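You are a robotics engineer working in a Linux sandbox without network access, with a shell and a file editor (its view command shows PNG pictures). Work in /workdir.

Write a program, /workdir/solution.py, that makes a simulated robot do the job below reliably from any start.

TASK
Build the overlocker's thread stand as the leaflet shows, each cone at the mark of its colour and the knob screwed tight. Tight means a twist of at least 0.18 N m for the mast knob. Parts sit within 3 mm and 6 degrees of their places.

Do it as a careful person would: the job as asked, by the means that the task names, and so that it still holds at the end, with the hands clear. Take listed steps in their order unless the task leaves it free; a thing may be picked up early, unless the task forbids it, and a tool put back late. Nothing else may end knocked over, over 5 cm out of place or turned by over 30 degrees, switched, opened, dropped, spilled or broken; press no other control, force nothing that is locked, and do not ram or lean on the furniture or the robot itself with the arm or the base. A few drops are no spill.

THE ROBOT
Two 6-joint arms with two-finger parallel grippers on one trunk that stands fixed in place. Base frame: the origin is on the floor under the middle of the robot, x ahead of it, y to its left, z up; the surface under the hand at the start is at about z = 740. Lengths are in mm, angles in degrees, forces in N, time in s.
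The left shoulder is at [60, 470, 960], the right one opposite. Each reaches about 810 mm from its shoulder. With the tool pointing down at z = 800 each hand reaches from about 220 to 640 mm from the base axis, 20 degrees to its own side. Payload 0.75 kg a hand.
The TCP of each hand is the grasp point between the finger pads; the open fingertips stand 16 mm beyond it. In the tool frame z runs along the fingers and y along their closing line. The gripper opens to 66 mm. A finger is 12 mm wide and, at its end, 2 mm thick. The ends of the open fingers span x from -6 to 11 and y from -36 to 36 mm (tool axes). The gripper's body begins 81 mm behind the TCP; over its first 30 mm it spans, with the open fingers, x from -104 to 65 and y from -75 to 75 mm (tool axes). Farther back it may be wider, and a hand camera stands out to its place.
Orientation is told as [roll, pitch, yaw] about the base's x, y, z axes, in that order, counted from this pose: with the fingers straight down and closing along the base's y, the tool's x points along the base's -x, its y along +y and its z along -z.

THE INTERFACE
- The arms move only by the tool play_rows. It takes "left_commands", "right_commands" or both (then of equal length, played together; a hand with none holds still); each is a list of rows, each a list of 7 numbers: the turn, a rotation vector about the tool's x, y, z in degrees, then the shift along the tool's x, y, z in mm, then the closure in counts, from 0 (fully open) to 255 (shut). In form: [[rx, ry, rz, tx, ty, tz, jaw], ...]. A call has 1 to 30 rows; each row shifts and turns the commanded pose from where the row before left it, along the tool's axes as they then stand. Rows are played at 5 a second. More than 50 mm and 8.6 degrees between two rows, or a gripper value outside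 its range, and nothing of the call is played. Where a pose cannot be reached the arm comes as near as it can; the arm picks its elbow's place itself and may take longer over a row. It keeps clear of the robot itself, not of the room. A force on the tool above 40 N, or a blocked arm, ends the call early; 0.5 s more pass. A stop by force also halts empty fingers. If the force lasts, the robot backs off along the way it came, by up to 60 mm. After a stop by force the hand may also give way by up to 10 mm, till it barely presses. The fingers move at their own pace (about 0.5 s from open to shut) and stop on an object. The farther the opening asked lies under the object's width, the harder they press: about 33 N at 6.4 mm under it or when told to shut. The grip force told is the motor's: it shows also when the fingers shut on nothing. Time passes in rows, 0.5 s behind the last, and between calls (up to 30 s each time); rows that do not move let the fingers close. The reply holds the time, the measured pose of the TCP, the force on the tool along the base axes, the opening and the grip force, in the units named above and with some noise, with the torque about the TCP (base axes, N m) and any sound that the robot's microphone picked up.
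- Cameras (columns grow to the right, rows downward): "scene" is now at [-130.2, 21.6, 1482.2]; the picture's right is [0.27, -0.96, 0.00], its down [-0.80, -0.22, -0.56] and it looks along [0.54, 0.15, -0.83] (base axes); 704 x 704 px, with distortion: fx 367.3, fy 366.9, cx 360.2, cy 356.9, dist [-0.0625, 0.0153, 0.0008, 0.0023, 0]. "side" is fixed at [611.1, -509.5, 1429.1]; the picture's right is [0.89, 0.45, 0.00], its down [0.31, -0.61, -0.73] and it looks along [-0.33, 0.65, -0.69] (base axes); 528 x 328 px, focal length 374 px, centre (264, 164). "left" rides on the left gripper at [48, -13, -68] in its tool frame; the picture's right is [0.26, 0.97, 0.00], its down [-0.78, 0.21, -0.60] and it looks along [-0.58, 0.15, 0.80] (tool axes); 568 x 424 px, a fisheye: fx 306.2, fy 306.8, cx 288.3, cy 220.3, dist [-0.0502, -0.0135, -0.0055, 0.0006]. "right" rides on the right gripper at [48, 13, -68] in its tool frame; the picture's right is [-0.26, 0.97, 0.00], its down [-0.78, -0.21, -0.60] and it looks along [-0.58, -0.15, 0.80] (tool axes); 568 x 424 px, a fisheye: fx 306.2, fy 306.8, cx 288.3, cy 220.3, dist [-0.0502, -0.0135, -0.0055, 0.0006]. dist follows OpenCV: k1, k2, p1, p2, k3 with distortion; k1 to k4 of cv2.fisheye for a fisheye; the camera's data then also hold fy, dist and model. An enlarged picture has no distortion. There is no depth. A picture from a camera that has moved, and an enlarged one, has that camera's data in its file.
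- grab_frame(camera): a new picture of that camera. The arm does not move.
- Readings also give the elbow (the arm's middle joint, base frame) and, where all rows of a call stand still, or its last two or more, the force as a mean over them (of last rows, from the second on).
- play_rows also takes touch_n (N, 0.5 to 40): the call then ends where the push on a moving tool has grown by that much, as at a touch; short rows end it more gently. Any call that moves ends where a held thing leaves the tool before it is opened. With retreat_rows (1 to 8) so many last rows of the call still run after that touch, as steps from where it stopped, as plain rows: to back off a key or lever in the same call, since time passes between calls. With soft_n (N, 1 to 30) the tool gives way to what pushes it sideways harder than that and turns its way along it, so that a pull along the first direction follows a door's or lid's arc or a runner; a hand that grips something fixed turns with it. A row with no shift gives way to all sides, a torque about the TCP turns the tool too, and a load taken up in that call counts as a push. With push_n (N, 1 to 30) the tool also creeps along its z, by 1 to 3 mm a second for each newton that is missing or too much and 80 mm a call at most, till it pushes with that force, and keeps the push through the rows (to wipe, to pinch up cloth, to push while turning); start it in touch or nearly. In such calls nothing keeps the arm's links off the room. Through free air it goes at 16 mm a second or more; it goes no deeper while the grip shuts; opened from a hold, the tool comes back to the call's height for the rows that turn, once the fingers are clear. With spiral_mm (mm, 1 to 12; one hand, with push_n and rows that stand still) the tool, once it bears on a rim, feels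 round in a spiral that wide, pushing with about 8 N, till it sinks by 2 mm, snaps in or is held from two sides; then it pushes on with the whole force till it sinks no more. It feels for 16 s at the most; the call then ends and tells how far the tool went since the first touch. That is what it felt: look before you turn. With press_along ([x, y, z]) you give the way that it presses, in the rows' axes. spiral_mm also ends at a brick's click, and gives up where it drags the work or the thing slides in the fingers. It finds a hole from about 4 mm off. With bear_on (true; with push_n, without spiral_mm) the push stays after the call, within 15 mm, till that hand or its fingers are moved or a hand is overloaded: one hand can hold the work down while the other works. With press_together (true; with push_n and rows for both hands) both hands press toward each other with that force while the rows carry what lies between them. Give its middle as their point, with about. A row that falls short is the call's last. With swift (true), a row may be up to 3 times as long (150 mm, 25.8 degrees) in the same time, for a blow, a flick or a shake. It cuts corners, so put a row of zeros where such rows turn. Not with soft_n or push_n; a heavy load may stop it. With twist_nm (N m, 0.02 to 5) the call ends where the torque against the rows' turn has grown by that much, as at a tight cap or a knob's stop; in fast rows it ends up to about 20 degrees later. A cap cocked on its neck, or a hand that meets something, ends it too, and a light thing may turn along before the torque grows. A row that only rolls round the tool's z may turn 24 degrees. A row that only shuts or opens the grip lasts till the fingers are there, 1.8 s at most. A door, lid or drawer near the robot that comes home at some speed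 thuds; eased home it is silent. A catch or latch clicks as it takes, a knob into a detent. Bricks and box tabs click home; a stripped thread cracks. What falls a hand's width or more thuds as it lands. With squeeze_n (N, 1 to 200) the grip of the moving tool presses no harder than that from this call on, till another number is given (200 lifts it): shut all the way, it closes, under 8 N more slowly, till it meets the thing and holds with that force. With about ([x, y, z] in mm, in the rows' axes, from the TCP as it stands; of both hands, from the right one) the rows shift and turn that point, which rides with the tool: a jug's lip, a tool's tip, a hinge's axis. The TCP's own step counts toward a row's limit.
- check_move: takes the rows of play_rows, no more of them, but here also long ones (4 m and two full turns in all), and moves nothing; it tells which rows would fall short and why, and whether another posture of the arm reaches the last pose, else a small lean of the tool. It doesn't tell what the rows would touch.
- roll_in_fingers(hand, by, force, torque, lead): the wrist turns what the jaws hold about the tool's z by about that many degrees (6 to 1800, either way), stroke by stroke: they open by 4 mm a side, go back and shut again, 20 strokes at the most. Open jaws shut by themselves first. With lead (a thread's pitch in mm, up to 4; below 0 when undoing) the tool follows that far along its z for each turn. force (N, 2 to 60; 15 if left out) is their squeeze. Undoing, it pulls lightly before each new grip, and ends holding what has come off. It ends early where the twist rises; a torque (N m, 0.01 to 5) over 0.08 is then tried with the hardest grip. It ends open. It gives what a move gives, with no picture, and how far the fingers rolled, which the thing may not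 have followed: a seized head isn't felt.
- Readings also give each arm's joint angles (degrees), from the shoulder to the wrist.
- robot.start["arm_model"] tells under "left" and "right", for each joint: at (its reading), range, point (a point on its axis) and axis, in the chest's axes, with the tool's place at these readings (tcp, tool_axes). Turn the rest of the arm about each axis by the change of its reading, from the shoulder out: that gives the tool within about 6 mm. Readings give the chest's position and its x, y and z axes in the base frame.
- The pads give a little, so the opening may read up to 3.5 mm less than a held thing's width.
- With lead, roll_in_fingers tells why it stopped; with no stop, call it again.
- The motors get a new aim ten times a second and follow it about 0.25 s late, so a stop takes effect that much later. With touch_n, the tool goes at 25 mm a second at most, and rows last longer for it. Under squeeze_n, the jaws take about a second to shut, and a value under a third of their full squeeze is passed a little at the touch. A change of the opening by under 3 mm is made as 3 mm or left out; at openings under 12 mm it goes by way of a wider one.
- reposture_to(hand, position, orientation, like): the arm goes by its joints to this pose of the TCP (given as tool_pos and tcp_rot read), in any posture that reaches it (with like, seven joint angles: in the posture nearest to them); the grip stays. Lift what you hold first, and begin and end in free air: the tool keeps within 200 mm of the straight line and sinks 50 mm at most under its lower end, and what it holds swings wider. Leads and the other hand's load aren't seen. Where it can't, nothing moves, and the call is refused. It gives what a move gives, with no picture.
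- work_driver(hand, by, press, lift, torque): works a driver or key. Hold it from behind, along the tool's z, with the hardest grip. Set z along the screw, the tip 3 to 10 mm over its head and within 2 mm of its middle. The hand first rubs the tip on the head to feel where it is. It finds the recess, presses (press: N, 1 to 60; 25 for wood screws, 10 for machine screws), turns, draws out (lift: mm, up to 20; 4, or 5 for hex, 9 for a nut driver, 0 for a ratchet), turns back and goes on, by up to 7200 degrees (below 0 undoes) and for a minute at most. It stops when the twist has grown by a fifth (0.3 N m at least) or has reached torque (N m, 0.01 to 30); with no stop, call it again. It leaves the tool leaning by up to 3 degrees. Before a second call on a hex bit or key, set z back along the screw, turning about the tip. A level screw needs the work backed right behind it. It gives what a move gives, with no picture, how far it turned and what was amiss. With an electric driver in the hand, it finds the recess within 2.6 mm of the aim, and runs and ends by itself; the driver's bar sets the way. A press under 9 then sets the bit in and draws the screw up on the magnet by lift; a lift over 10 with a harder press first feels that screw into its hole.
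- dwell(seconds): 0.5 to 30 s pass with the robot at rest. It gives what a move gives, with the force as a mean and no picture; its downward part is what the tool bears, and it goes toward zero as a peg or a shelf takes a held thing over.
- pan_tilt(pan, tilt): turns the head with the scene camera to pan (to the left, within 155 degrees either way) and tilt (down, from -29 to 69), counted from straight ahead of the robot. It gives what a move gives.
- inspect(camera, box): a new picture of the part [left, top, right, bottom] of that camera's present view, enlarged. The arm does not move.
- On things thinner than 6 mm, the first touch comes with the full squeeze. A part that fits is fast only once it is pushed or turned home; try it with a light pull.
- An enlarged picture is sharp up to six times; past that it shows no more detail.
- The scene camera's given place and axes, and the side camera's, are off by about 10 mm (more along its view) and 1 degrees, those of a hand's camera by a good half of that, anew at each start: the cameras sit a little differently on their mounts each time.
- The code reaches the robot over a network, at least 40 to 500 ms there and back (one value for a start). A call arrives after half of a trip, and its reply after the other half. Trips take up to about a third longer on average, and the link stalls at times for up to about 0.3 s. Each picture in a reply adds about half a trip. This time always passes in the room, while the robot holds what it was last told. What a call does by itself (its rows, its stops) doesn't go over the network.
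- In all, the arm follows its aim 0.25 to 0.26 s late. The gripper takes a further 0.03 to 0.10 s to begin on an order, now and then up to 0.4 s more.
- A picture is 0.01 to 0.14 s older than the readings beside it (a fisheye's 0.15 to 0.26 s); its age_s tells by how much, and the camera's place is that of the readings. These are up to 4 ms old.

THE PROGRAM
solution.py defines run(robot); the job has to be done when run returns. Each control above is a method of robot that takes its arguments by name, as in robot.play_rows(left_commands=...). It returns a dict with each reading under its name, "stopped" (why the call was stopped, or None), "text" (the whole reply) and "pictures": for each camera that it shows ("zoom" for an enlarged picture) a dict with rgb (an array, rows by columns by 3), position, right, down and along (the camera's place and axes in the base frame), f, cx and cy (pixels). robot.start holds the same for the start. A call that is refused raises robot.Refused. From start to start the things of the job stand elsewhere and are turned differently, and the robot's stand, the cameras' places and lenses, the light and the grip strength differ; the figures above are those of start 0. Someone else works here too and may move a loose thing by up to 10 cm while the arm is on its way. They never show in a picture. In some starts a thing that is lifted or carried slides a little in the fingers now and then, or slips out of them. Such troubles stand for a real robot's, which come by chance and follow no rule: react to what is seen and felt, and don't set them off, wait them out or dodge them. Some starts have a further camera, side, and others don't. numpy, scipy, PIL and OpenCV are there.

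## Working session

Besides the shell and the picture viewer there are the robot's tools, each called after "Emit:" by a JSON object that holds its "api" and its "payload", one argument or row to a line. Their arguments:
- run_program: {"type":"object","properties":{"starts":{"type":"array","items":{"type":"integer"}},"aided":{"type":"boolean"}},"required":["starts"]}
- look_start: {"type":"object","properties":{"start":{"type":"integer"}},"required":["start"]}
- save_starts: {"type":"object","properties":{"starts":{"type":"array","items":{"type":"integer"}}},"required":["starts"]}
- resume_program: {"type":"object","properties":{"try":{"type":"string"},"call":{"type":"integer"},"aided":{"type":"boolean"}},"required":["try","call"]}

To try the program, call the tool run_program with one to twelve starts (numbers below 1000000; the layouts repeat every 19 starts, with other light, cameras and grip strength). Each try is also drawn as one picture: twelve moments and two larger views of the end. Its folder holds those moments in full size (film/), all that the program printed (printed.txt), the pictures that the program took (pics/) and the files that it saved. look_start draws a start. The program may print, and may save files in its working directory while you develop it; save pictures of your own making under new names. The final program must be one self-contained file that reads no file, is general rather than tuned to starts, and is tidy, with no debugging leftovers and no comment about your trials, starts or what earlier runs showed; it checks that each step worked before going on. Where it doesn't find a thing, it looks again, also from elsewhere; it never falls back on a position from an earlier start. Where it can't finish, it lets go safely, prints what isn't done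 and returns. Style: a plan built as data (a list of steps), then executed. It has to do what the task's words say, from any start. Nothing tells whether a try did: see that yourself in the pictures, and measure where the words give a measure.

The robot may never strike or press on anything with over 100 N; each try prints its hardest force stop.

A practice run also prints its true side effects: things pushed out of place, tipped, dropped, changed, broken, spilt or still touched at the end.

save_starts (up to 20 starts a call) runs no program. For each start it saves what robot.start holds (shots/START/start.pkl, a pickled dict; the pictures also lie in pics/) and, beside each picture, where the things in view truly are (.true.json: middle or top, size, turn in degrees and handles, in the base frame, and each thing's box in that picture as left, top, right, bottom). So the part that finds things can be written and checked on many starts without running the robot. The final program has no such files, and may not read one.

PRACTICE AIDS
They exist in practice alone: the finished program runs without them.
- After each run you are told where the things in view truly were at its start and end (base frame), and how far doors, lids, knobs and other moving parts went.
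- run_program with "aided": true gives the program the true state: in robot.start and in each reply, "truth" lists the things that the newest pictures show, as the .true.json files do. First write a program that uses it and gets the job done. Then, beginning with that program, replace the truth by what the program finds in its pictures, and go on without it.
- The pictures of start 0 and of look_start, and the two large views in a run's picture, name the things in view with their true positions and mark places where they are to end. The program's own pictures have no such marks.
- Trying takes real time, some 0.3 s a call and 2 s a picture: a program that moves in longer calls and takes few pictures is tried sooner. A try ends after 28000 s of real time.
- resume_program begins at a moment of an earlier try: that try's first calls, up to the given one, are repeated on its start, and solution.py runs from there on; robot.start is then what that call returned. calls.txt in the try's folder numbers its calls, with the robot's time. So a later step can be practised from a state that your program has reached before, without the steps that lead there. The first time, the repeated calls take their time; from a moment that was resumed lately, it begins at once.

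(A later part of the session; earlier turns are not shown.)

```bash
cd /workdir; ls; ls src dev runs; wc -l src/*.py; cat src/a_geom.py src/b_vision.py
```

```text
dev
pics
runs
shots
solution.py
src
start0
dev:
__pycache__
ba.py
bagn.py
build.py
det.py
devlog.py
dv.py
explore1.py
explore2.py
explore3.py
explore4.py
explore5.py
explore6.py
fake.py
fing.py
fr.py
geo.py
kin0.py
lib.py
mont.py
poses0.pkl
t1.py
t2.py
t3.py
t4.py
t5.py
t6.py
t7.py
t8.py
t9.py
v0.py

runs:
002_start0
003_start0
004_start10
004_start6
004_start9
005_start0
006_start1
006_start10
006_start12
006_start13
006_start3
006_start9

src:
a_geom.py
b_vision.py
c_shapes.py
d_arm.py
e_calib.py
f_scene.py
g_parts.py
h_cell.py
i_handling.py
  113 src/a_geom.py
  236 src/b_vision.py
  177 src/c_shapes.py
  187 src/d_arm.py
   96 src/e_calib.py
  107 src/f_scene.py
  186 src/g_parts.py
  187 src/h_cell.py
  240 src/i_handling.py
 1529 total
"""Builds the overlocker's thread stand: pads, inserts, cones, mast, guide bar, knob.

Lengths are in mm, angles in degrees, poses are 4 x 4 matrices. The arms and cameras are
first calibrated on the stand itself; every part is then measured by fitting its outline
to the edges in the pictures, on the table, in the hand and in its place.
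"""
from dataclasses import dataclass, field
from functools import cached_property
from itertools import product

import cv2
import numpy as np

X, Y, Z = np.eye(3)


# ---------------------------------------------------------------- geometry

def unit(v):
    v = np.asarray(v, float)
    return v / np.maximum(np.linalg.norm(v, axis=-1, keepdims=True), 1e-12)


def size(v):
    return float(np.linalg.norm(v))


def rot(v):
    """The rotation matrix of a rotation vector."""
    return cv2.Rodrigues(np.radians(np.asarray(v, float)))[0]


def rotvec(R):
    v = np.array([R[2, 1] - R[1, 2], R[0, 2] - R[2, 0], R[1, 0] - R[0, 1]]) / 2
    turn = np.arctan2(size(v), (R[0, 0] + R[1, 1] + R[2, 2] - 1) / 2)
    if turn > 3:
        return np.degrees(cv2.Rodrigues(np.ascontiguousarray(R))[0].ravel())
    return np.degrees(turn) * unit(v)


def angle(a, b):
    return float(np.degrees(np.arccos(np.clip(unit(a) @ unit(b), -1, 1))))


def swing(a, b):
    """The least rotation that takes the direction a to b."""
    return rot(unit(np.cross(a, b) + 1e-9 * X) * angle(a, b))


def wrap(a, period=360):
    return (a + period / 2) % period - period / 2


def heading(v):
    return float(np.degrees(np.arctan2(v[1], v[0])))


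def level(direction):
    """The level unit vector with this heading."""
    return rot(direction * Z)[:, 0]


def pose(R=np.eye(3), p=(0, 0, 0)):
    T = np.eye(4)
    T[:3, :3], T[:3, 3] = R, p
    return T


def shift(p):
    return pose(p=p)


def inv(T):
    return pose(T[:3, :3].T, -T[:3, :3].T @ T[:3, 3])


def at(T, points):
    return np.asarray(points, float) @ T[:3, :3].T + T[:3, 3]


def nudge(x):
    """The pose of six numbers: a rotation vector and a shift."""
    return pose(rot(x[:3]), x[3:])


def gap(A, B):
    """The six numbers that take the pose A to B, in A's axes."""
    D = inv(A) @ B
    return np.r_[rotvec(D[:3, :3]), D[:3, 3]]


def between(A, B, share):
    return A @ nudge(gap(A, B) * share)


def turned(T, R, centre):
    """The pose T turned by R about a point."""
    return pose(R, centre - R @ centre) @ T


def jacobian(function, x, step=0.01):
    value = function(x)
    return value, np.array([function(x + step * e) - value for e in np.eye(len(x))]).T / step


def grid(*axes):
    return np.array(list(product(*axes)), float)


def span(reach, step):
    return np.arange(-reach, reach + step / 2, step)


# ---------------------------------------------------------------- pictures

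BRIGHT, DARK, ANY = np.full(3, 1 / 3), np.full(3, -1 / 3), np.zeros(3)


class View:
    """A picture with its lens, its camera's pose and what hides things in it."""

    def __init__(self, picture, correction=np.eye(4)):
        self.rgb = cv2.GaussianBlur(np.asarray(picture["rgb"], np.float32), (0, 0), 0.7)
        self.height, self.width = self.rgb.shape[:2]
        axes = np.array([picture["right"], picture["down"], picture["along"]], float).T
        self.told = pose(rot(rotvec(axes)), picture["position"])
        self.T = correction @ self.told
        self.f = np.array([picture["f"], picture.get("fy", picture["f"])], float)
        self.centre = np.array([picture["cx"], picture["cy"]], float) - 0.5
        self.k = np.array(picture.get("dist", np.zeros(5)), float)
        self.fisheye = picture.get("model") == "fisheye"
        self.grain = max(0.4, float(np.median(np.abs(self.rgb[::4, 2:] - self.rgb[::4, :-2]))) / 2)
        self.softened = {}
        self.uncover()

    @property
    def eye(self):
        return self.T[:3, 3]

    def project(self, points):
        x, y, z = np.moveaxis(at(inv(self.T), points), -1, 0)
        k = self.k
        if self.fisheye:
            r = np.maximum(np.hypot(x, y), 1e-9)
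            t = np.minimum(np.arctan2(r, z), 1.4)
            gain = t * np.polyval([*k[::-1], 1], t * t) / r
            u, v = x * gain, y * gain
        else:
            x, y = np.clip([x, y] / np.maximum(z, 1e-3), -4, 4)
            r2 = x * x + y * y
            gain = 1 + r2 * (k[0] + r2 * (k[1] + r2 * k[4]))
            u = x * gain + 2 * k[2] * x * y + k[3] * (r2 + 2 * x * x)
            v = y * gain + 2 * k[3] * x * y + k[2] * (r2 + 2 * y * y)
        return np.stack([u, v], -1) * self.f + self.centre

    def on_level(self, pixels, z):
        """Where the rays through these pixels meet the level z."""
        flat = (np.asarray(pixels, float).reshape(-1, 1, 2) - self.centre) / self.f
        undistort = cv2.fisheye.undistortPoints if self.fisheye else cv2.undistortPoints
        rays = np.c_[undistort(flat, np.eye(3), self.k)[:, 0], np.ones(len(flat))] @ self.T[:3, :3].T
        return self.eye + rays * (z - self.eye[2]) / np.minimum(rays[:, 2:], -1e-3)

    def scale(self, point):
        """Pixels to the millimetre at a point."""
        return self.f[0] / size(point - self.eye)

    def sample(self, pixels, image=None):
        """The picture's values at a row or a grid of pixels."""
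        places = np.asarray(pixels, np.float32)
        values = cv2.remap(self.rgb if image is None else image, places if places.ndim == 3 else places[None],
                           None, cv2.INTER_LINEAR, borderMode=cv2.BORDER_REPLICATE)
        return values if places.ndim == 3 else values[0]

    def soft(self, blur):
        if blur not in self.softened:
            self.softened[blur] = cv2.GaussianBlur(self.rgb, (0, 0), blur)
        return self.softened[blur]

    def silhouette(self, points, margin=0):
        mask = np.zeros(self.depth.shape, np.uint8)
        points = points[at(inv(self.T), points)[:, 2] > 5]
        if len(points):
            hull = cv2.convexHull(self.project(points).round().astype(np.int32))
            cv2.polylines(cv2.fillConvexPoly(mask, hull, 1), [hull], True, 1, 2 * margin + 1)
        return mask > 0

    def uncover(self):
        self.depth = np.full((self.height, self.width), np.inf, np.float32)
        if self.fisheye:
            v, u = np.ogrid[:self.height, :self.width]
            self.depth[np.hypot(u - self.centre[0], v - self.centre[1]) > 0.96 * self.f[0]] = 0

    def cover(self, points, distance=None, margin=3):
        """Notes that the hull of these points hides what lies behind it."""
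        mask = self.silhouette(points, margin)
        distance = size(points.mean(0) - self.eye) if distance is None else distance
        self.depth[mask] = np.minimum(self.depth[mask], distance)

    def shows(self, points, margin=3):
        pixels = self.project(points)
        inner = np.clip(pixels, margin, [self.width - 1 - margin, self.height - 1 - margin])
        depth = self.depth[inner[..., 1].astype(int), inner[..., 0].astype(int)]
        return (pixels == inner).all(-1) & (np.linalg.norm(points - self.eye, axis=-1) < depth)

    def normals(self, points, tangents):
        """Where outline points lie in the picture, and the direction to their left there."""
        pixels = self.project(points)
        along = unit(self.project(points + 0.2 * tangents) - pixels)
        return pixels, np.stack([along[..., 1], -along[..., 0]], -1)

    def edges(self, pixels, normals, contrast, reach):
        """The offset of the best edge within reach along each normal, and how far to trust it."""
        step = max(0.5, reach / 20)
        offsets = np.arange(-reach - 2 * step, reach + 2.1 * step, step)
        across = pixels[:, None] + normals[:, None] * offsets[None, :, None]
        along = normals[:, None, ::-1] * [1.2, -1.2]
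        profile = sum(self.sample(across + k * along) for k in (-1, 0, 1)) / 3
        response = strength((profile[:, 2:] - profile[:, :-2]) / (2 * step), contrast[:, None])
        before, here, after = response[:, :-2], response[:, 1:-1], response[:, 2:]
        offsets = offsets[2:-2]
        merit = np.sqrt(np.maximum(here, 0)) * np.exp(-0.5 * (offsets / reach) ** 2)
        merit *= (here >= before) & (here >= after)
        best = np.arange(len(pixels)), merit.argmax(1)
        bend = np.minimum(before[best] - 2 * here[best] + after[best], -1e-6)
        exact = offsets[best[1]] + step * np.clip(0.5 * (before[best] - after[best]) / bend, -1, 1)
        return exact, np.clip((here[best] / self.grain - 2) / 6, 0, 1) * (merit[best] > 0)


def strength(slope, contrast):
    """How strongly a change of colour has the expected contrast, or any if none is expected."""
    return np.where(contrast.any(-1), (slope * contrast).sum(-1), np.linalg.norm(slope, axis=-1) / 1.7)


# An outline is an array with a row for each point: its place, its tangent, and the weights
# of red, green and blue by which the picture is brighter to its left than to its right.

def outline(points, tangents, contrast):
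    return np.c_[points, np.broadcast_to(tangents, points.shape), np.broadcast_to(contrast, points.shape)]


def line(a, b, count, contrast=ANY, margin=0.1):
    a, b = np.array(a, float), np.array(b, float)
    shares = np.linspace(margin, 1 - margin, count)[:, None]
    return outline(a + (b - a) * shares, unit(b - a), contrast)


def ring(count, start=0, sweep=360):
    a = np.radians(start + sweep * (np.arange(count) + 0.5) / max(count, 1))
    return np.c_[np.cos(a), np.sin(a), np.zeros(count)]


def arc(centre, radius, count, contrast=ANY, start=0, sweep=360):
    radial = ring(count, start, sweep)
    return outline(np.asarray(centre) + radius * radial, np.cross(Z, radial), contrast)


def rectangle(centre, half, counts, contrast=ANY, radius=0, corner_count=0):
    """A level rectangle with round corners; counts are the points along its x and y sides."""
    pieces = []
    for quarter, signs in enumerate([(1, 1), (-1, 1), (-1, -1), (1, -1)]):
        corner = centre + np.r_[np.multiply(signs, np.subtract(half, radius)), 0]
        side = quarter % 2
        start = corner + radius * level(90 * quarter + 90)
        end = start + 2 * (half[side] - radius) * level(90 * quarter + 180)
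        pieces += [line(start, end, counts[side], contrast),
                   arc(corner, radius, corner_count, contrast, 90 * quarter, 90)]
    return np.vstack(pieces)


def flanks(eye, centre, lower, upper, count, contrast=ANY):
    """The two silhouette lines of an upright frustum between two (height, radius) pairs."""
    (z0, r0), (z1, r1) = lower, upper
    e = eye - centre
    cosine = (r0 + (r1 - r0) * (e[2] - z0) / (z1 - z0)) / max(size(e[:2]), 1e-6)
    if abs(cosine) >= 0.98:
        return np.zeros((0, 9))
    pieces = []
    for sign in (1, -1):
        radial = level(heading(e) + sign * np.degrees(np.arccos(cosine)))
        ends = [centre + r0 * radial + z0 * Z, centre + r1 * radial + z1 * Z]
        pieces.append(line(*ends[::sign], count, contrast))
    return np.vstack(pieces)


@dataclass
class Fit:
    T: np.ndarray
    score: float = 0.0
    count: int = 0
    information: np.ndarray = None

    def good(self, score=0.55, count=20):
        return self.score >= score and self.count >= count


def fit(views, shape, T, spread, reach, pivot=None, noise=0.5):
    """Moves a thing from the pose T until its outline lies on the edges in the views.

    shape gives the outline for an eye in the thing's own frame. spread is how far the pose
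    may be off (three turns, three shifts) in the axes of pivot, by default the thing's own.
    Edges are sought within reach pixels at first, and then ever nearer.
    """
    pivot = T if pivot is None else pivot
    local = inv(pivot) @ T
    prior = np.diag(1 / np.square(spread))
    x, information, score, count = np.zeros(6), np.zeros((6, 6)), 0.0, 0
    for reach in np.geomspace(reach, 4 * noise, 3 + int(2.5 * np.log(max(1, reach / 4 / noise)))):
        now, matches = pivot @ nudge(x) @ local, []
        for view in views:
            rows = shape(at(inv(now), view.eye))
            rows = rows[view.shows(at(now, rows[:, :3]))]
            if len(rows):
                pixels, normals = view.normals(at(now, rows[:, :3]), rows[:, 3:6] @ now[:3, :3].T)
                offsets, weight = view.edges(pixels, normals, rows[:, 6:], reach)
                matches.append((view, rows[:, :3], pixels + normals * offsets[:, None], normals, weight))
        if not matches:
            return Fit(T)
        weight = np.concatenate([match[4] for match in matches])

        def misses(x):
            moved = pivot @ nudge(x) @ local
            return np.concatenate([((view.project(at(moved, points)) - pixels) * normals).sum(1)
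                                   for view, points, pixels, normals, _ in matches])

        miss, J = jacobian(misses, x)
        for _ in range(4):
            trust = weight / (1 + (4 * miss / reach) ** 2) / (reach / 2) ** 2
            information = J.T @ (J * trust[:, None])
            step = -np.linalg.solve(information + prior, J.T @ (trust * miss) + prior @ x)
            x, miss = x + step, miss + J @ step
        score, count = float(np.mean((np.abs(miss) < 2.5 * noise) & (weight > 0.1))), len(miss)
    return Fit(pivot @ nudge(x) @ local, score, count, information)


def best_shift(view, shape, T, shifts, blur=1.5):
    """Of the pose T moved by each of the shifts, the one whose outline meets most edges."""
    rows = shape(at(inv(T), view.eye))
    if not len(rows):
        return Fit(T)
    points = at(T, rows[:, :3])
    normals = blur * view.normals(points, rows[:, 3:6] @ T[:3, :3].T)[1]
    points = points + shifts[:, None]
    pixels, shown = view.project(points), view.shows(points)
    slope = view.sample(pixels + normals, view.soft(blur)) - view.sample(pixels - normals, view.soft(blur))
    merit = np.where(shown, np.tanh(strength(slope, rows[:, 6:]) / 16), 0.15).mean(1)
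    best = merit.argmax()
    return Fit(shift(shifts[best]) @ T, float(merit[best]), int(shown[best].sum()))
```

```bash
cd /workdir; cat src/c_shapes.py src/d_arm.py
```

```text
# ---------------------------------------------------------------- shapes

def box_distance(beyond):
    return np.linalg.norm(np.maximum(beyond, 0), axis=-1) + np.minimum(beyond.max(-1), 0)


class Lathe:
    """A round part. Its profile runs from foot to top as (height, radius, contrast of the face above)."""

    def __init__(self, foot, profile, bores):
        self.levels = np.array([row[:2] for row in profile], float)
        self.paints = [foot] + [row[2] for row in profile]
        self.bores = bores
        self.height, self.radius = self.levels.max(0)
        rise, growth = np.diff(self.levels, axis=0).T
        self.slopes = np.vstack([[0, -1], unit(np.c_[rise, -growth]), [0, 1]])
        heights = np.linspace(0, self.height, int(self.height / 9) + 2)
        self.hull = np.vstack([r * ring(24) + z * Z for z, r in self.levels])
        self.skin = np.vstack([self.radius_at(z) * ring(24) + z * Z for z in heights])
        self.middle, self.half = self.height / 2 * Z, np.array([self.radius, self.radius, self.height / 2])

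    def radius_at(self, z):
        return np.interp(z, *self.levels.T)

    def distance(self, points):
        r, z = np.hypot(points[..., 0], points[..., 1]), points[..., 2]
        return box_distance(np.stack([r - self.radius_at(z), np.abs(z - self.height / 2) - self.height / 2], -1))

    def outline(self, eye):
        pieces = []
        for k, (z, r) in enumerate(self.levels):
            rows = arc(z * Z, r, int(r * 1.5) + 12)
            sight = unit(eye - rows[:, :3])
            radial = np.cross(rows[:, 3:6], Z)
            below, above = [((a * radial + b * Z) * sight).sum(1) for a, b in self.slopes[k:k + 2]]
            rows[:, 6:] = np.outer(above > 0, self.paints[k + 1]) - np.outer(below > 0, self.paints[k])
            crease = (above > 0) & (below > 0)
            keep = (np.maximum(above, below) > 0.03) & (~crease | rows[:, 6:].any(1))
            pieces.append(rows[keep])
        for lower, upper, paint in zip(self.levels, self.levels[1:], self.paints[1:]):
            if upper[0] - lower[0] > 10:
                pieces.append(flanks(eye, np.zeros(3), lower, upper, int((upper[0] - lower[0]) / 4), paint))
        for z, facing, (radius, contrast) in zip((0, self.height), (-1, 1), self.bores):
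            if radius and facing * unit(eye - z * Z)[2] > 0.2:
                pieces.append(arc(z * Z, radius, int(radius) + 12, facing * contrast))
        return np.vstack(pieces)


class Prism:
    """A thing made of boxes (centre, half sizes), with the outline of its details."""

    def __init__(self, boxes, paint=ANY, details=None):
        self.boxes, self.paint, self.details = np.array(boxes, float), paint, details
        corners = np.vstack([centre + half * grid(*[(-1, 1)] * 3) for centre, half in self.boxes])
        self.middle, self.half = (corners.max(0) + corners.min(0)) / 2, np.ptp(corners, axis=0) / 2
        self.height = corners[:, 2].max()

    @cached_property
    def skin(self):
        return np.vstack([centre + grid(*[np.linspace(-h, h, int(h / 4) + 2) for h in half])
                          for centre, half in self.boxes])

    @property
    def hull(self):
        return self.skin

    def distance(self, points):
        return np.min([box_distance(np.abs(points - centre) - half) for centre, half in self.boxes], axis=0)

    def outline(self, eye):
        return np.vstack([box_outline(eye, *self.boxes[0], self.paint), self.details(eye)])


def box_outline(eye, centre, half, paint=ANY):
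    """A box's silhouette, and its creases too where no contrast is expected."""
    pieces = [np.zeros((0, 9))]
    faces = [sign * axis for axis in np.eye(3) for sign in (1, -1)]
    facing = [unit(eye - centre - half * face) @ face for face in faces]
    for (a, seen), (b, other) in product(zip(faces, facing), repeat=2):
        if a @ b == 0 and seen > 0 and (other < 0 or 0.15 < other < seen and not paint.any()):
            middle, reach = centre + half * (a + b), half * np.cross(a, b)
            pieces.append(line(middle - reach, middle + reach, int(size(reach) / 5) + 4, paint, 1.5 / (size(reach) + 5)))
    return np.vstack(pieces)


# The stand's frame lies in the middle of its base's top, with the colour marks towards -x.
STAND_HEIGHT = 763.0
SPINDLES = (123.0, 48.0, -48.0, -123.0)
SPINDLE_TOP, SOCKET_TOP, BOARD_TOP, TABLE_TOP = 70.0, 30.0, -14.0, -23.0
MARKS = grid((-37,), SPINDLES, (0.8,))
BOARD_CENTRE, BOARD_HALF = np.array([-65.0, 0.0, BOARD_TOP]), np.array([160.0, 390.0])
HUES = {"yellow": 48, "green": 122, "red": 0, "blue": 222}
TINTS = {"yellow": np.array([0.5, 0.3, -0.8]), "green": np.array([-0.45, 0.8, -0.35]),
         "red": np.array([0.8, -0.4, -0.4]), "blue": np.array([-0.6, -0.2, 0.8])}

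GROUND = Prism([(BOARD_CENTRE - 20 * Z, (*BOARD_HALF, 20)), ((0, 0, TABLE_TOP - 200), (900, 1500, 200)),
                ((0, 0, -7), (47, 162, 7))])
POSTS = Prism([((0, 0, SOCKET_TOP / 2), (11.5, 11.5, SOCKET_TOP / 2))]
              + [((0, y, SPINDLE_TOP / 2), (3, 3, SPINDLE_TOP / 2)) for y in SPINDLES])
RESTS = Prism([((x, y, BOARD_TOP + 5), (16, 6, 5)) for x in (-105, -177) for y in (-70, 70)])
WALL = Prism([((0, 800, 400), (900, 200, 500))])
LEAFLET, LEAFLET_POSE = Prism([((40, 0, 160), (40, 235, 160))]), pose(rot(18 * Y), (115, 0, TABLE_TOP))
PLATFORM = Prism([((-20, 0, 822), (199, 640, 15))])


def stand_outline(eye, colours, bare=SPINDLES):
    """The marks, the socket, the bare spindles and the far edges of the base and the board."""
    pieces = [rectangle(SOCKET_TOP * Z, (6.4, 6.4), (5, 5), DARK),
              rectangle(SOCKET_TOP * Z, (11.35, 11.35), (4, 4), BRIGHT)]
    pieces += [rectangle(mark, (4.85, 16), (0, 6), TINTS[colour] + DARK, 4.85, 3)
               for mark, colour in zip(MARKS, colours)]
    for y in bare:
        pieces += [flanks(eye, y * Y, (15, 2.95), (SPINDLE_TOP - 3, 2.95), 5),
                   arc(y * Y + (SPINDLE_TOP - 1) * Z, 2.7, 3, ANY, heading(eye - y * Y) + 120, 120)]
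    for rim in (rectangle(-0.6 * Z, (46.8, 161.7), (8, 30), BRIGHT, 14.2, 3),
                rectangle(BOARD_CENTRE, BOARD_HALF, (12, 24), np.array([-0.7, -0.3, 0]))):
        inward = np.cross(Z, rim[:, 3:6])
        pieces.append(rim[(unit(eye - rim[:, :3]) * inward).sum(1) > -0.03])
    return np.vstack(pieces)


def cone_shape(tint):
    return Lathe(ANY, [(0, 26.3, ANY), (10, 26.3, tint), (15.5, 28.5, tint), (90, 20, tint), (96, 13.7, ANY),
                       (105, 12.1, BRIGHT)], [(24, ANY), (9.7, DARK)])


def mast_details(eye):
    tenon = box_outline(eye, 195 * Z, np.array([4, 4, 5.0]))
    return np.vstack([*[tenon[np.abs(tenon[:, 5]) > 0.5]] * 2, flanks(eye, np.zeros(3), (202, 2.6), (212, 2.6), 8)])


def bar_details(eye):
    if eye[2] < 12:
        return np.zeros((0, 9))
    eyelets = [arc(y * Y + 12.3 * Z, r, 10, contrast) for y in SPINDLES for r, contrast in ((5.3, BRIGHT), (2.5, DARK))]
    return np.vstack(eyelets)


PAD = Lathe(DARK, [(0, 26, DARK), (1, 27, DARK), (8, 27, DARK), (9, 26, DARK)], [(3.4, DARK)] * 2)
INSERT = Lathe(ANY, [(0, 21.5, ANY), (38.5, 17.5, ANY), (40, 16.55, BRIGHT)], [(3.55, DARK)] * 2)
KNOB = Lathe(TINTS["red"], [(z, r, TINTS["red"]) for z, r in ((0, 9), (6, 14.6), (18, 14.6), (20, 12.7))],
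             [(3, DARK), (0, ANY)])
MAST = Prism([((0, 0, 96), (6, 6, 94)), ((0, 0, 201.5), (4, 4, 11.5))], ANY, mast_details)
BAR = Prism([((0, 0, 6), (10, 135, 6))], DARK, bar_details)

# The gripper, in the tool's frame. A finger's sections are (z, least x, most x, inner y, outer y).
OPEN = 66.0
FINGER = np.array([(16, -1.5, 8.5, 0, 2), (0, -7.5, 12.5, 1.3, 8), (-20, -15.5, 17.5, 3.3, 17.5),
                   (-40, -23.5, 26, 5.5, 25.5), (-50, -26, 29, 6, 28), (-73, -19, 21, 7, 28)])
BODY = np.vstack([np.c_[grid((-7, 9), span(65, 13), (-86,)), np.full(22, 15)],
                  [(53, -13, -81, 13), (53, 13, -81, 13), (34, 0, -85, 10), (-30, 0, -97, 14),
                   (-55, 0, -122, 22), (-86, 0, -116, 32), (-5, 0, -120, 32), (0, 0, -160, 42)]])


def finger_points(width, side):
    heights = np.linspace(16, -73, 16)
    sections = np.array([np.interp(-heights, -FINGER[:, 0], column) for column in FINGER[:, 1:].T]).T
    return np.vstack([grid(np.linspace(x0, x1, int((x1 - x0) / 9) + 2), side * (width / 2 + np.array(ys)), (z,))
                      for z, (x0, x1, *ys) in zip(heights, sections)])


def gripper_balls(width):
    """The gripper as balls (x, y, z, radius)."""
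    fingers = np.vstack([finger_points(width, side) for side in (1, -1)])
    return np.vstack([np.c_[fingers, np.zeros(len(fingers))], BODY])


def finger_outline(width):
    pieces = []
    for side in (1, -1):
        edge = np.array([[14.1, 14.8, -14], [8.5, 0.3, 16], [-1.5, -0.1, 15], [-15.8, 4.0, -24]])
        edge = ((edge + width / 2 * Y) * [1, side, 1])[::side]
        pieces += [line(a, b, count, DARK, margin)
                   for a, b, count, margin in zip(edge, edge[1:], (10, 5, 10), (0.12, 0.25, 0.12))]
    return np.vstack(pieces)


# ---------------------------------------------------------------- the arms

JOINTS = [0, 1, 3, 4, 5, 6]
FRICTION = np.array([0.07, 1.0, 0.4, 0.15, 0.15, 0.1])


class Setback(Exception):
    """Something went wrong that another attempt may put right."""


class Arm:
    """One arm: its kinematics, its calibration, and moves that allow for the joints' friction."""

    def __init__(self, robot, side):
        self.robot, self.side = robot, side
        start, model = robot.start, robot.start["arm_model"][side]
        points, axes = np.array(model["point"])[JOINTS], np.array(model["axis"])[JOINTS]
        self.limits = np.array(model["range"])[JOINTS]
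        self.shoulder = points[1] + start["chest position"]
        self.sense = np.sign(axes[0, 2])
        self.upper, self.fore = size(points[2] - points[1]), size(points[4] - points[2])
        self.hand = size(model["tcp"] - points[4])
        self.crook = angle(points[2] - points[1], Z) - model["at"][1]
        self.offsets = np.zeros(6)
        self.read(start)
        self.told_mount = inv(self.fk(self.q)) @ View(start["pictures"][side]).told
        self.mount = self.told_mount
        self.aim = self.q.copy()
        self.ahead, self.behind = FRICTION.copy(), -FRICTION
        self.opening = OPEN
        self.load = None
        self.lost = False

    def read(self, reply):
        turns = reply[self.side + "_tcp_rot"]
        R = rot(turns[2] * Z) @ rot(turns[1] * Y) @ rot(turns[0] * X) @ rot(180 * Y)
        self.q = self.ik(pose(R, reply[self.side + "_tool_pos"]), strict=False)
        self.width = reply[self.side + "_gripper_width"]
        self.grip = reply[self.side + "_finger_force"]
        self.force = np.array(reply[self.side + "_force"])
        self.reply = reply

    def skeleton(self, q):
        """The elbow, the wrist and the tool's pose at these joint angles."""
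        waist = rot(self.sense * q[0] * Z)
        elbow = self.shoulder + self.upper * (waist @ rot((q[1] + self.crook) * Y))[:, 2]
        forearm = waist @ rot((q[1] + q[2]) * Y)
        wrist = elbow + self.fore * forearm[:, 2]
        R = forearm @ rot(self.sense * q[3] * Z) @ rot(q[4] * Y) @ rot(self.sense * q[5] * Z)
        return elbow, wrist, pose(R, wrist + self.hand * R[:, 2])

    def fk(self, q):
        return self.skeleton(q)[2]

    def ik(self, T, strict=True):
        """The joint angles for a pose, or None where it is not well within reach."""
        wrist = T[:3, 3] - self.hand * T[:3, 2] - self.shoulder
        cosine = (wrist @ wrist - self.upper ** 2 - self.fore ** 2) / (2 * self.upper * self.fore)
        if strict and cosine > 0.95:
            return None
        bend = np.arccos(np.clip(cosine, -1, 1))
        rise = np.arctan2(self.fore * np.sin(bend), self.upper + self.fore * np.cos(bend))
        pitch = angle(wrist, Z) - np.degrees(rise)
        R = (rot(heading(wrist) * Z) @ rot((pitch + np.degrees(bend)) * Y)).T @ T[:3, :3]
        q = np.array([heading(wrist), pitch - self.crook, np.degrees(bend) + self.crook,
                      heading(R[:, 2]), angle(R[:, 2], Z), heading([-R[2, 0], R[2, 1]])])
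        q[[0, 3, 5]] *= self.sense
        margin = np.array([5, 4, 4, 12, 6, 8])
        within = (q > self.limits[:, 0] + margin).all() and (q < self.limits[:, 1] - margin).all()
        return q if not strict or (within and q[4] > 18) else None

    @property
    def joints(self):
        """The true joint angles."""
        return self.q + self.offsets

    @property
    def T(self):
        """The tool's true pose."""
        return self.fk(self.joints)

    @property
    def correction(self):
        """What takes the camera's told pose to its true one."""
        return self.T @ self.mount @ inv(self.fk(self.q) @ self.told_mount)

    def balls(self, q, gripper):
        """The forearm and the gripper, given as balls in the tool's frame, at these joint angles."""
        elbow, wrist, T = self.skeleton(q)
        return np.vstack([np.c_[np.linspace(wrist, elbow, 7), np.full(7, 42)],
                          np.c_[at(T, gripper[:, :3]), gripper[:, 3]]])

    def play(self, aims, opening=None, **options):
        """Plays one row towards each aim, given in joint angles as the motors read them."""
        self.opening = self.opening if opening is None else opening
        jaw = int(round(255 * (1 - np.clip(self.opening / OPEN, 0, 1))))
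        last, rows = self.aim, []
        for aim in aims:
            step = gap(self.fk(last), self.fk(aim))
            pieces = int(max(size(step[:3]) / 8.2, size(step[3:]) / 48)) + 1
            poses = [self.fk(q) for q in np.linspace(last, aim, pieces + 1)]
            rows += [[*map(float, gap(a, b)), jaw] for a, b in zip(poses, poses[1:])]
            last = aim
        self.aim = np.array(last)
        for first in range(0, len(rows), 30):
            self.read(self.robot.play_rows(**{self.side + "_commands": rows[first:first + 30]}, **options))
            if self.reply["stopped"]:
                self.forget_aim()
                return self.reply["stopped"]
        return None

    def find_aim(self):
        """In free air, gives the motors a known aim again."""
        position, turns = self.reply[self.side + "_tool_pos"], self.reply[self.side + "_tcp_rot"]
        self.read(self.reply)
        self.aim, self.lost = self.q.copy(), False
        self.read(self.robot.reposture_to(hand=self.side, position=position, orientation=turns,
                                          like=self.reply[self.side + "_joint angles"]))

    def forget_aim(self):
        self.aim, self.lost = self.q.copy(), True

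    def lead(self, motion):
        """How far the aim has to run ahead of each joint for it to make this motion."""
        middle, half = (self.ahead + self.behind) / 2, (self.ahead - self.behind) / 2
        return middle + half * np.clip(motion / 0.08, -1, 1)

    def follow(self, path, opening=None, learn=True, **options):
        """Runs through true joint angles, a row for each."""
        path = np.array(path) - self.offsets
        motions = np.diff(np.vstack([self.q, path]), axis=0)
        aims = [q + self.lead(motion) for q, motion in zip(path, motions)]
        stopped = self.play(aims + aims[-1:], opening, **options)
        if learn and not stopped:
            self.learn_friction(motions[-1], path[-1] - self.q)
        return stopped

    def learn_friction(self, motion, short):
        forward, backward = motion > 0.08, motion < -0.08
        self.ahead = self.ahead + 0.5 * short * forward
        self.behind = self.behind + 0.5 * short * backward
        band = np.clip(self.ahead - self.behind, 1.2 * FRICTION, 3 * FRICTION)
        self.behind = np.where(forward, self.ahead - band, self.behind)
        self.ahead = self.behind + band

    def rest(self, opening=None, rows=1, **options):
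        """Takes the strain off the joints, so that they do not creep, and sets the fingers."""
        return self.play([self.q + self.lead(np.zeros(6))] * rows, opening, **options)

    def straight(self, goal, step=30.0, start=None):
        """Joint angles along the straight way to a pose, or None where it leaves the reach."""
        path = [self.joints if start is None else start]
        T = self.fk(path[0])
        way = gap(T, goal)
        count = int(max(size(way[3:]) / step, size(way[:3]) / min(6.0, step / 2))) + 1
        for k in range(1, count + 1):
            q = self.ik(between(T, goal, k / count), strict=k == count)
            if q is None or np.abs(q - path[-1]).max() > 30:
                return None
            path.append(q)
        return path[1:]

    def sweep(self, start, end, step=42.0):
        """Joint angles along the straight way between two postures, eased at both ends."""
        poses = [self.fk(q) for q in np.linspace(start, end, 9)]
        ways = np.array([gap(a, b) for a, b in zip(poses, poses[1:])])
        rows = 8 * max(np.linalg.norm(ways[:, 3:], axis=1).max() / step,
                       np.linalg.norm(ways[:, :3], axis=1).max() / 7.2, np.abs(end - start).max() / 100)
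        speeds = np.r_[0.5, np.ones(int(rows)), 0.5]
        return [start + (end - start) * share for share in np.cumsum(speeds) / speeds.sum()]

    def slide(self, goal, step=30.0, opening=None, **options):
        """Moves the tool straight to a pose."""
        path = self.straight(goal, step)
        if path is None:
            raise Setback(f"the {self.side} arm cannot reach its goal")
        return self.follow(path, opening, **options)

    def settle(self, goal, tolerance=0.6, tries=5, point=(0, 0, 0)):
        """Corrects the tool's pose until a point that rides with it is where the goal has it."""
        for attempt in range(tries + 1):
            miss = size(at(goal, point) - at(self.T, point))
            if miss < tolerance and size(gap(self.T, goal)[:3]) < 1.5 * tolerance or attempt == tries:
                return miss
            self.slide(goal)
```

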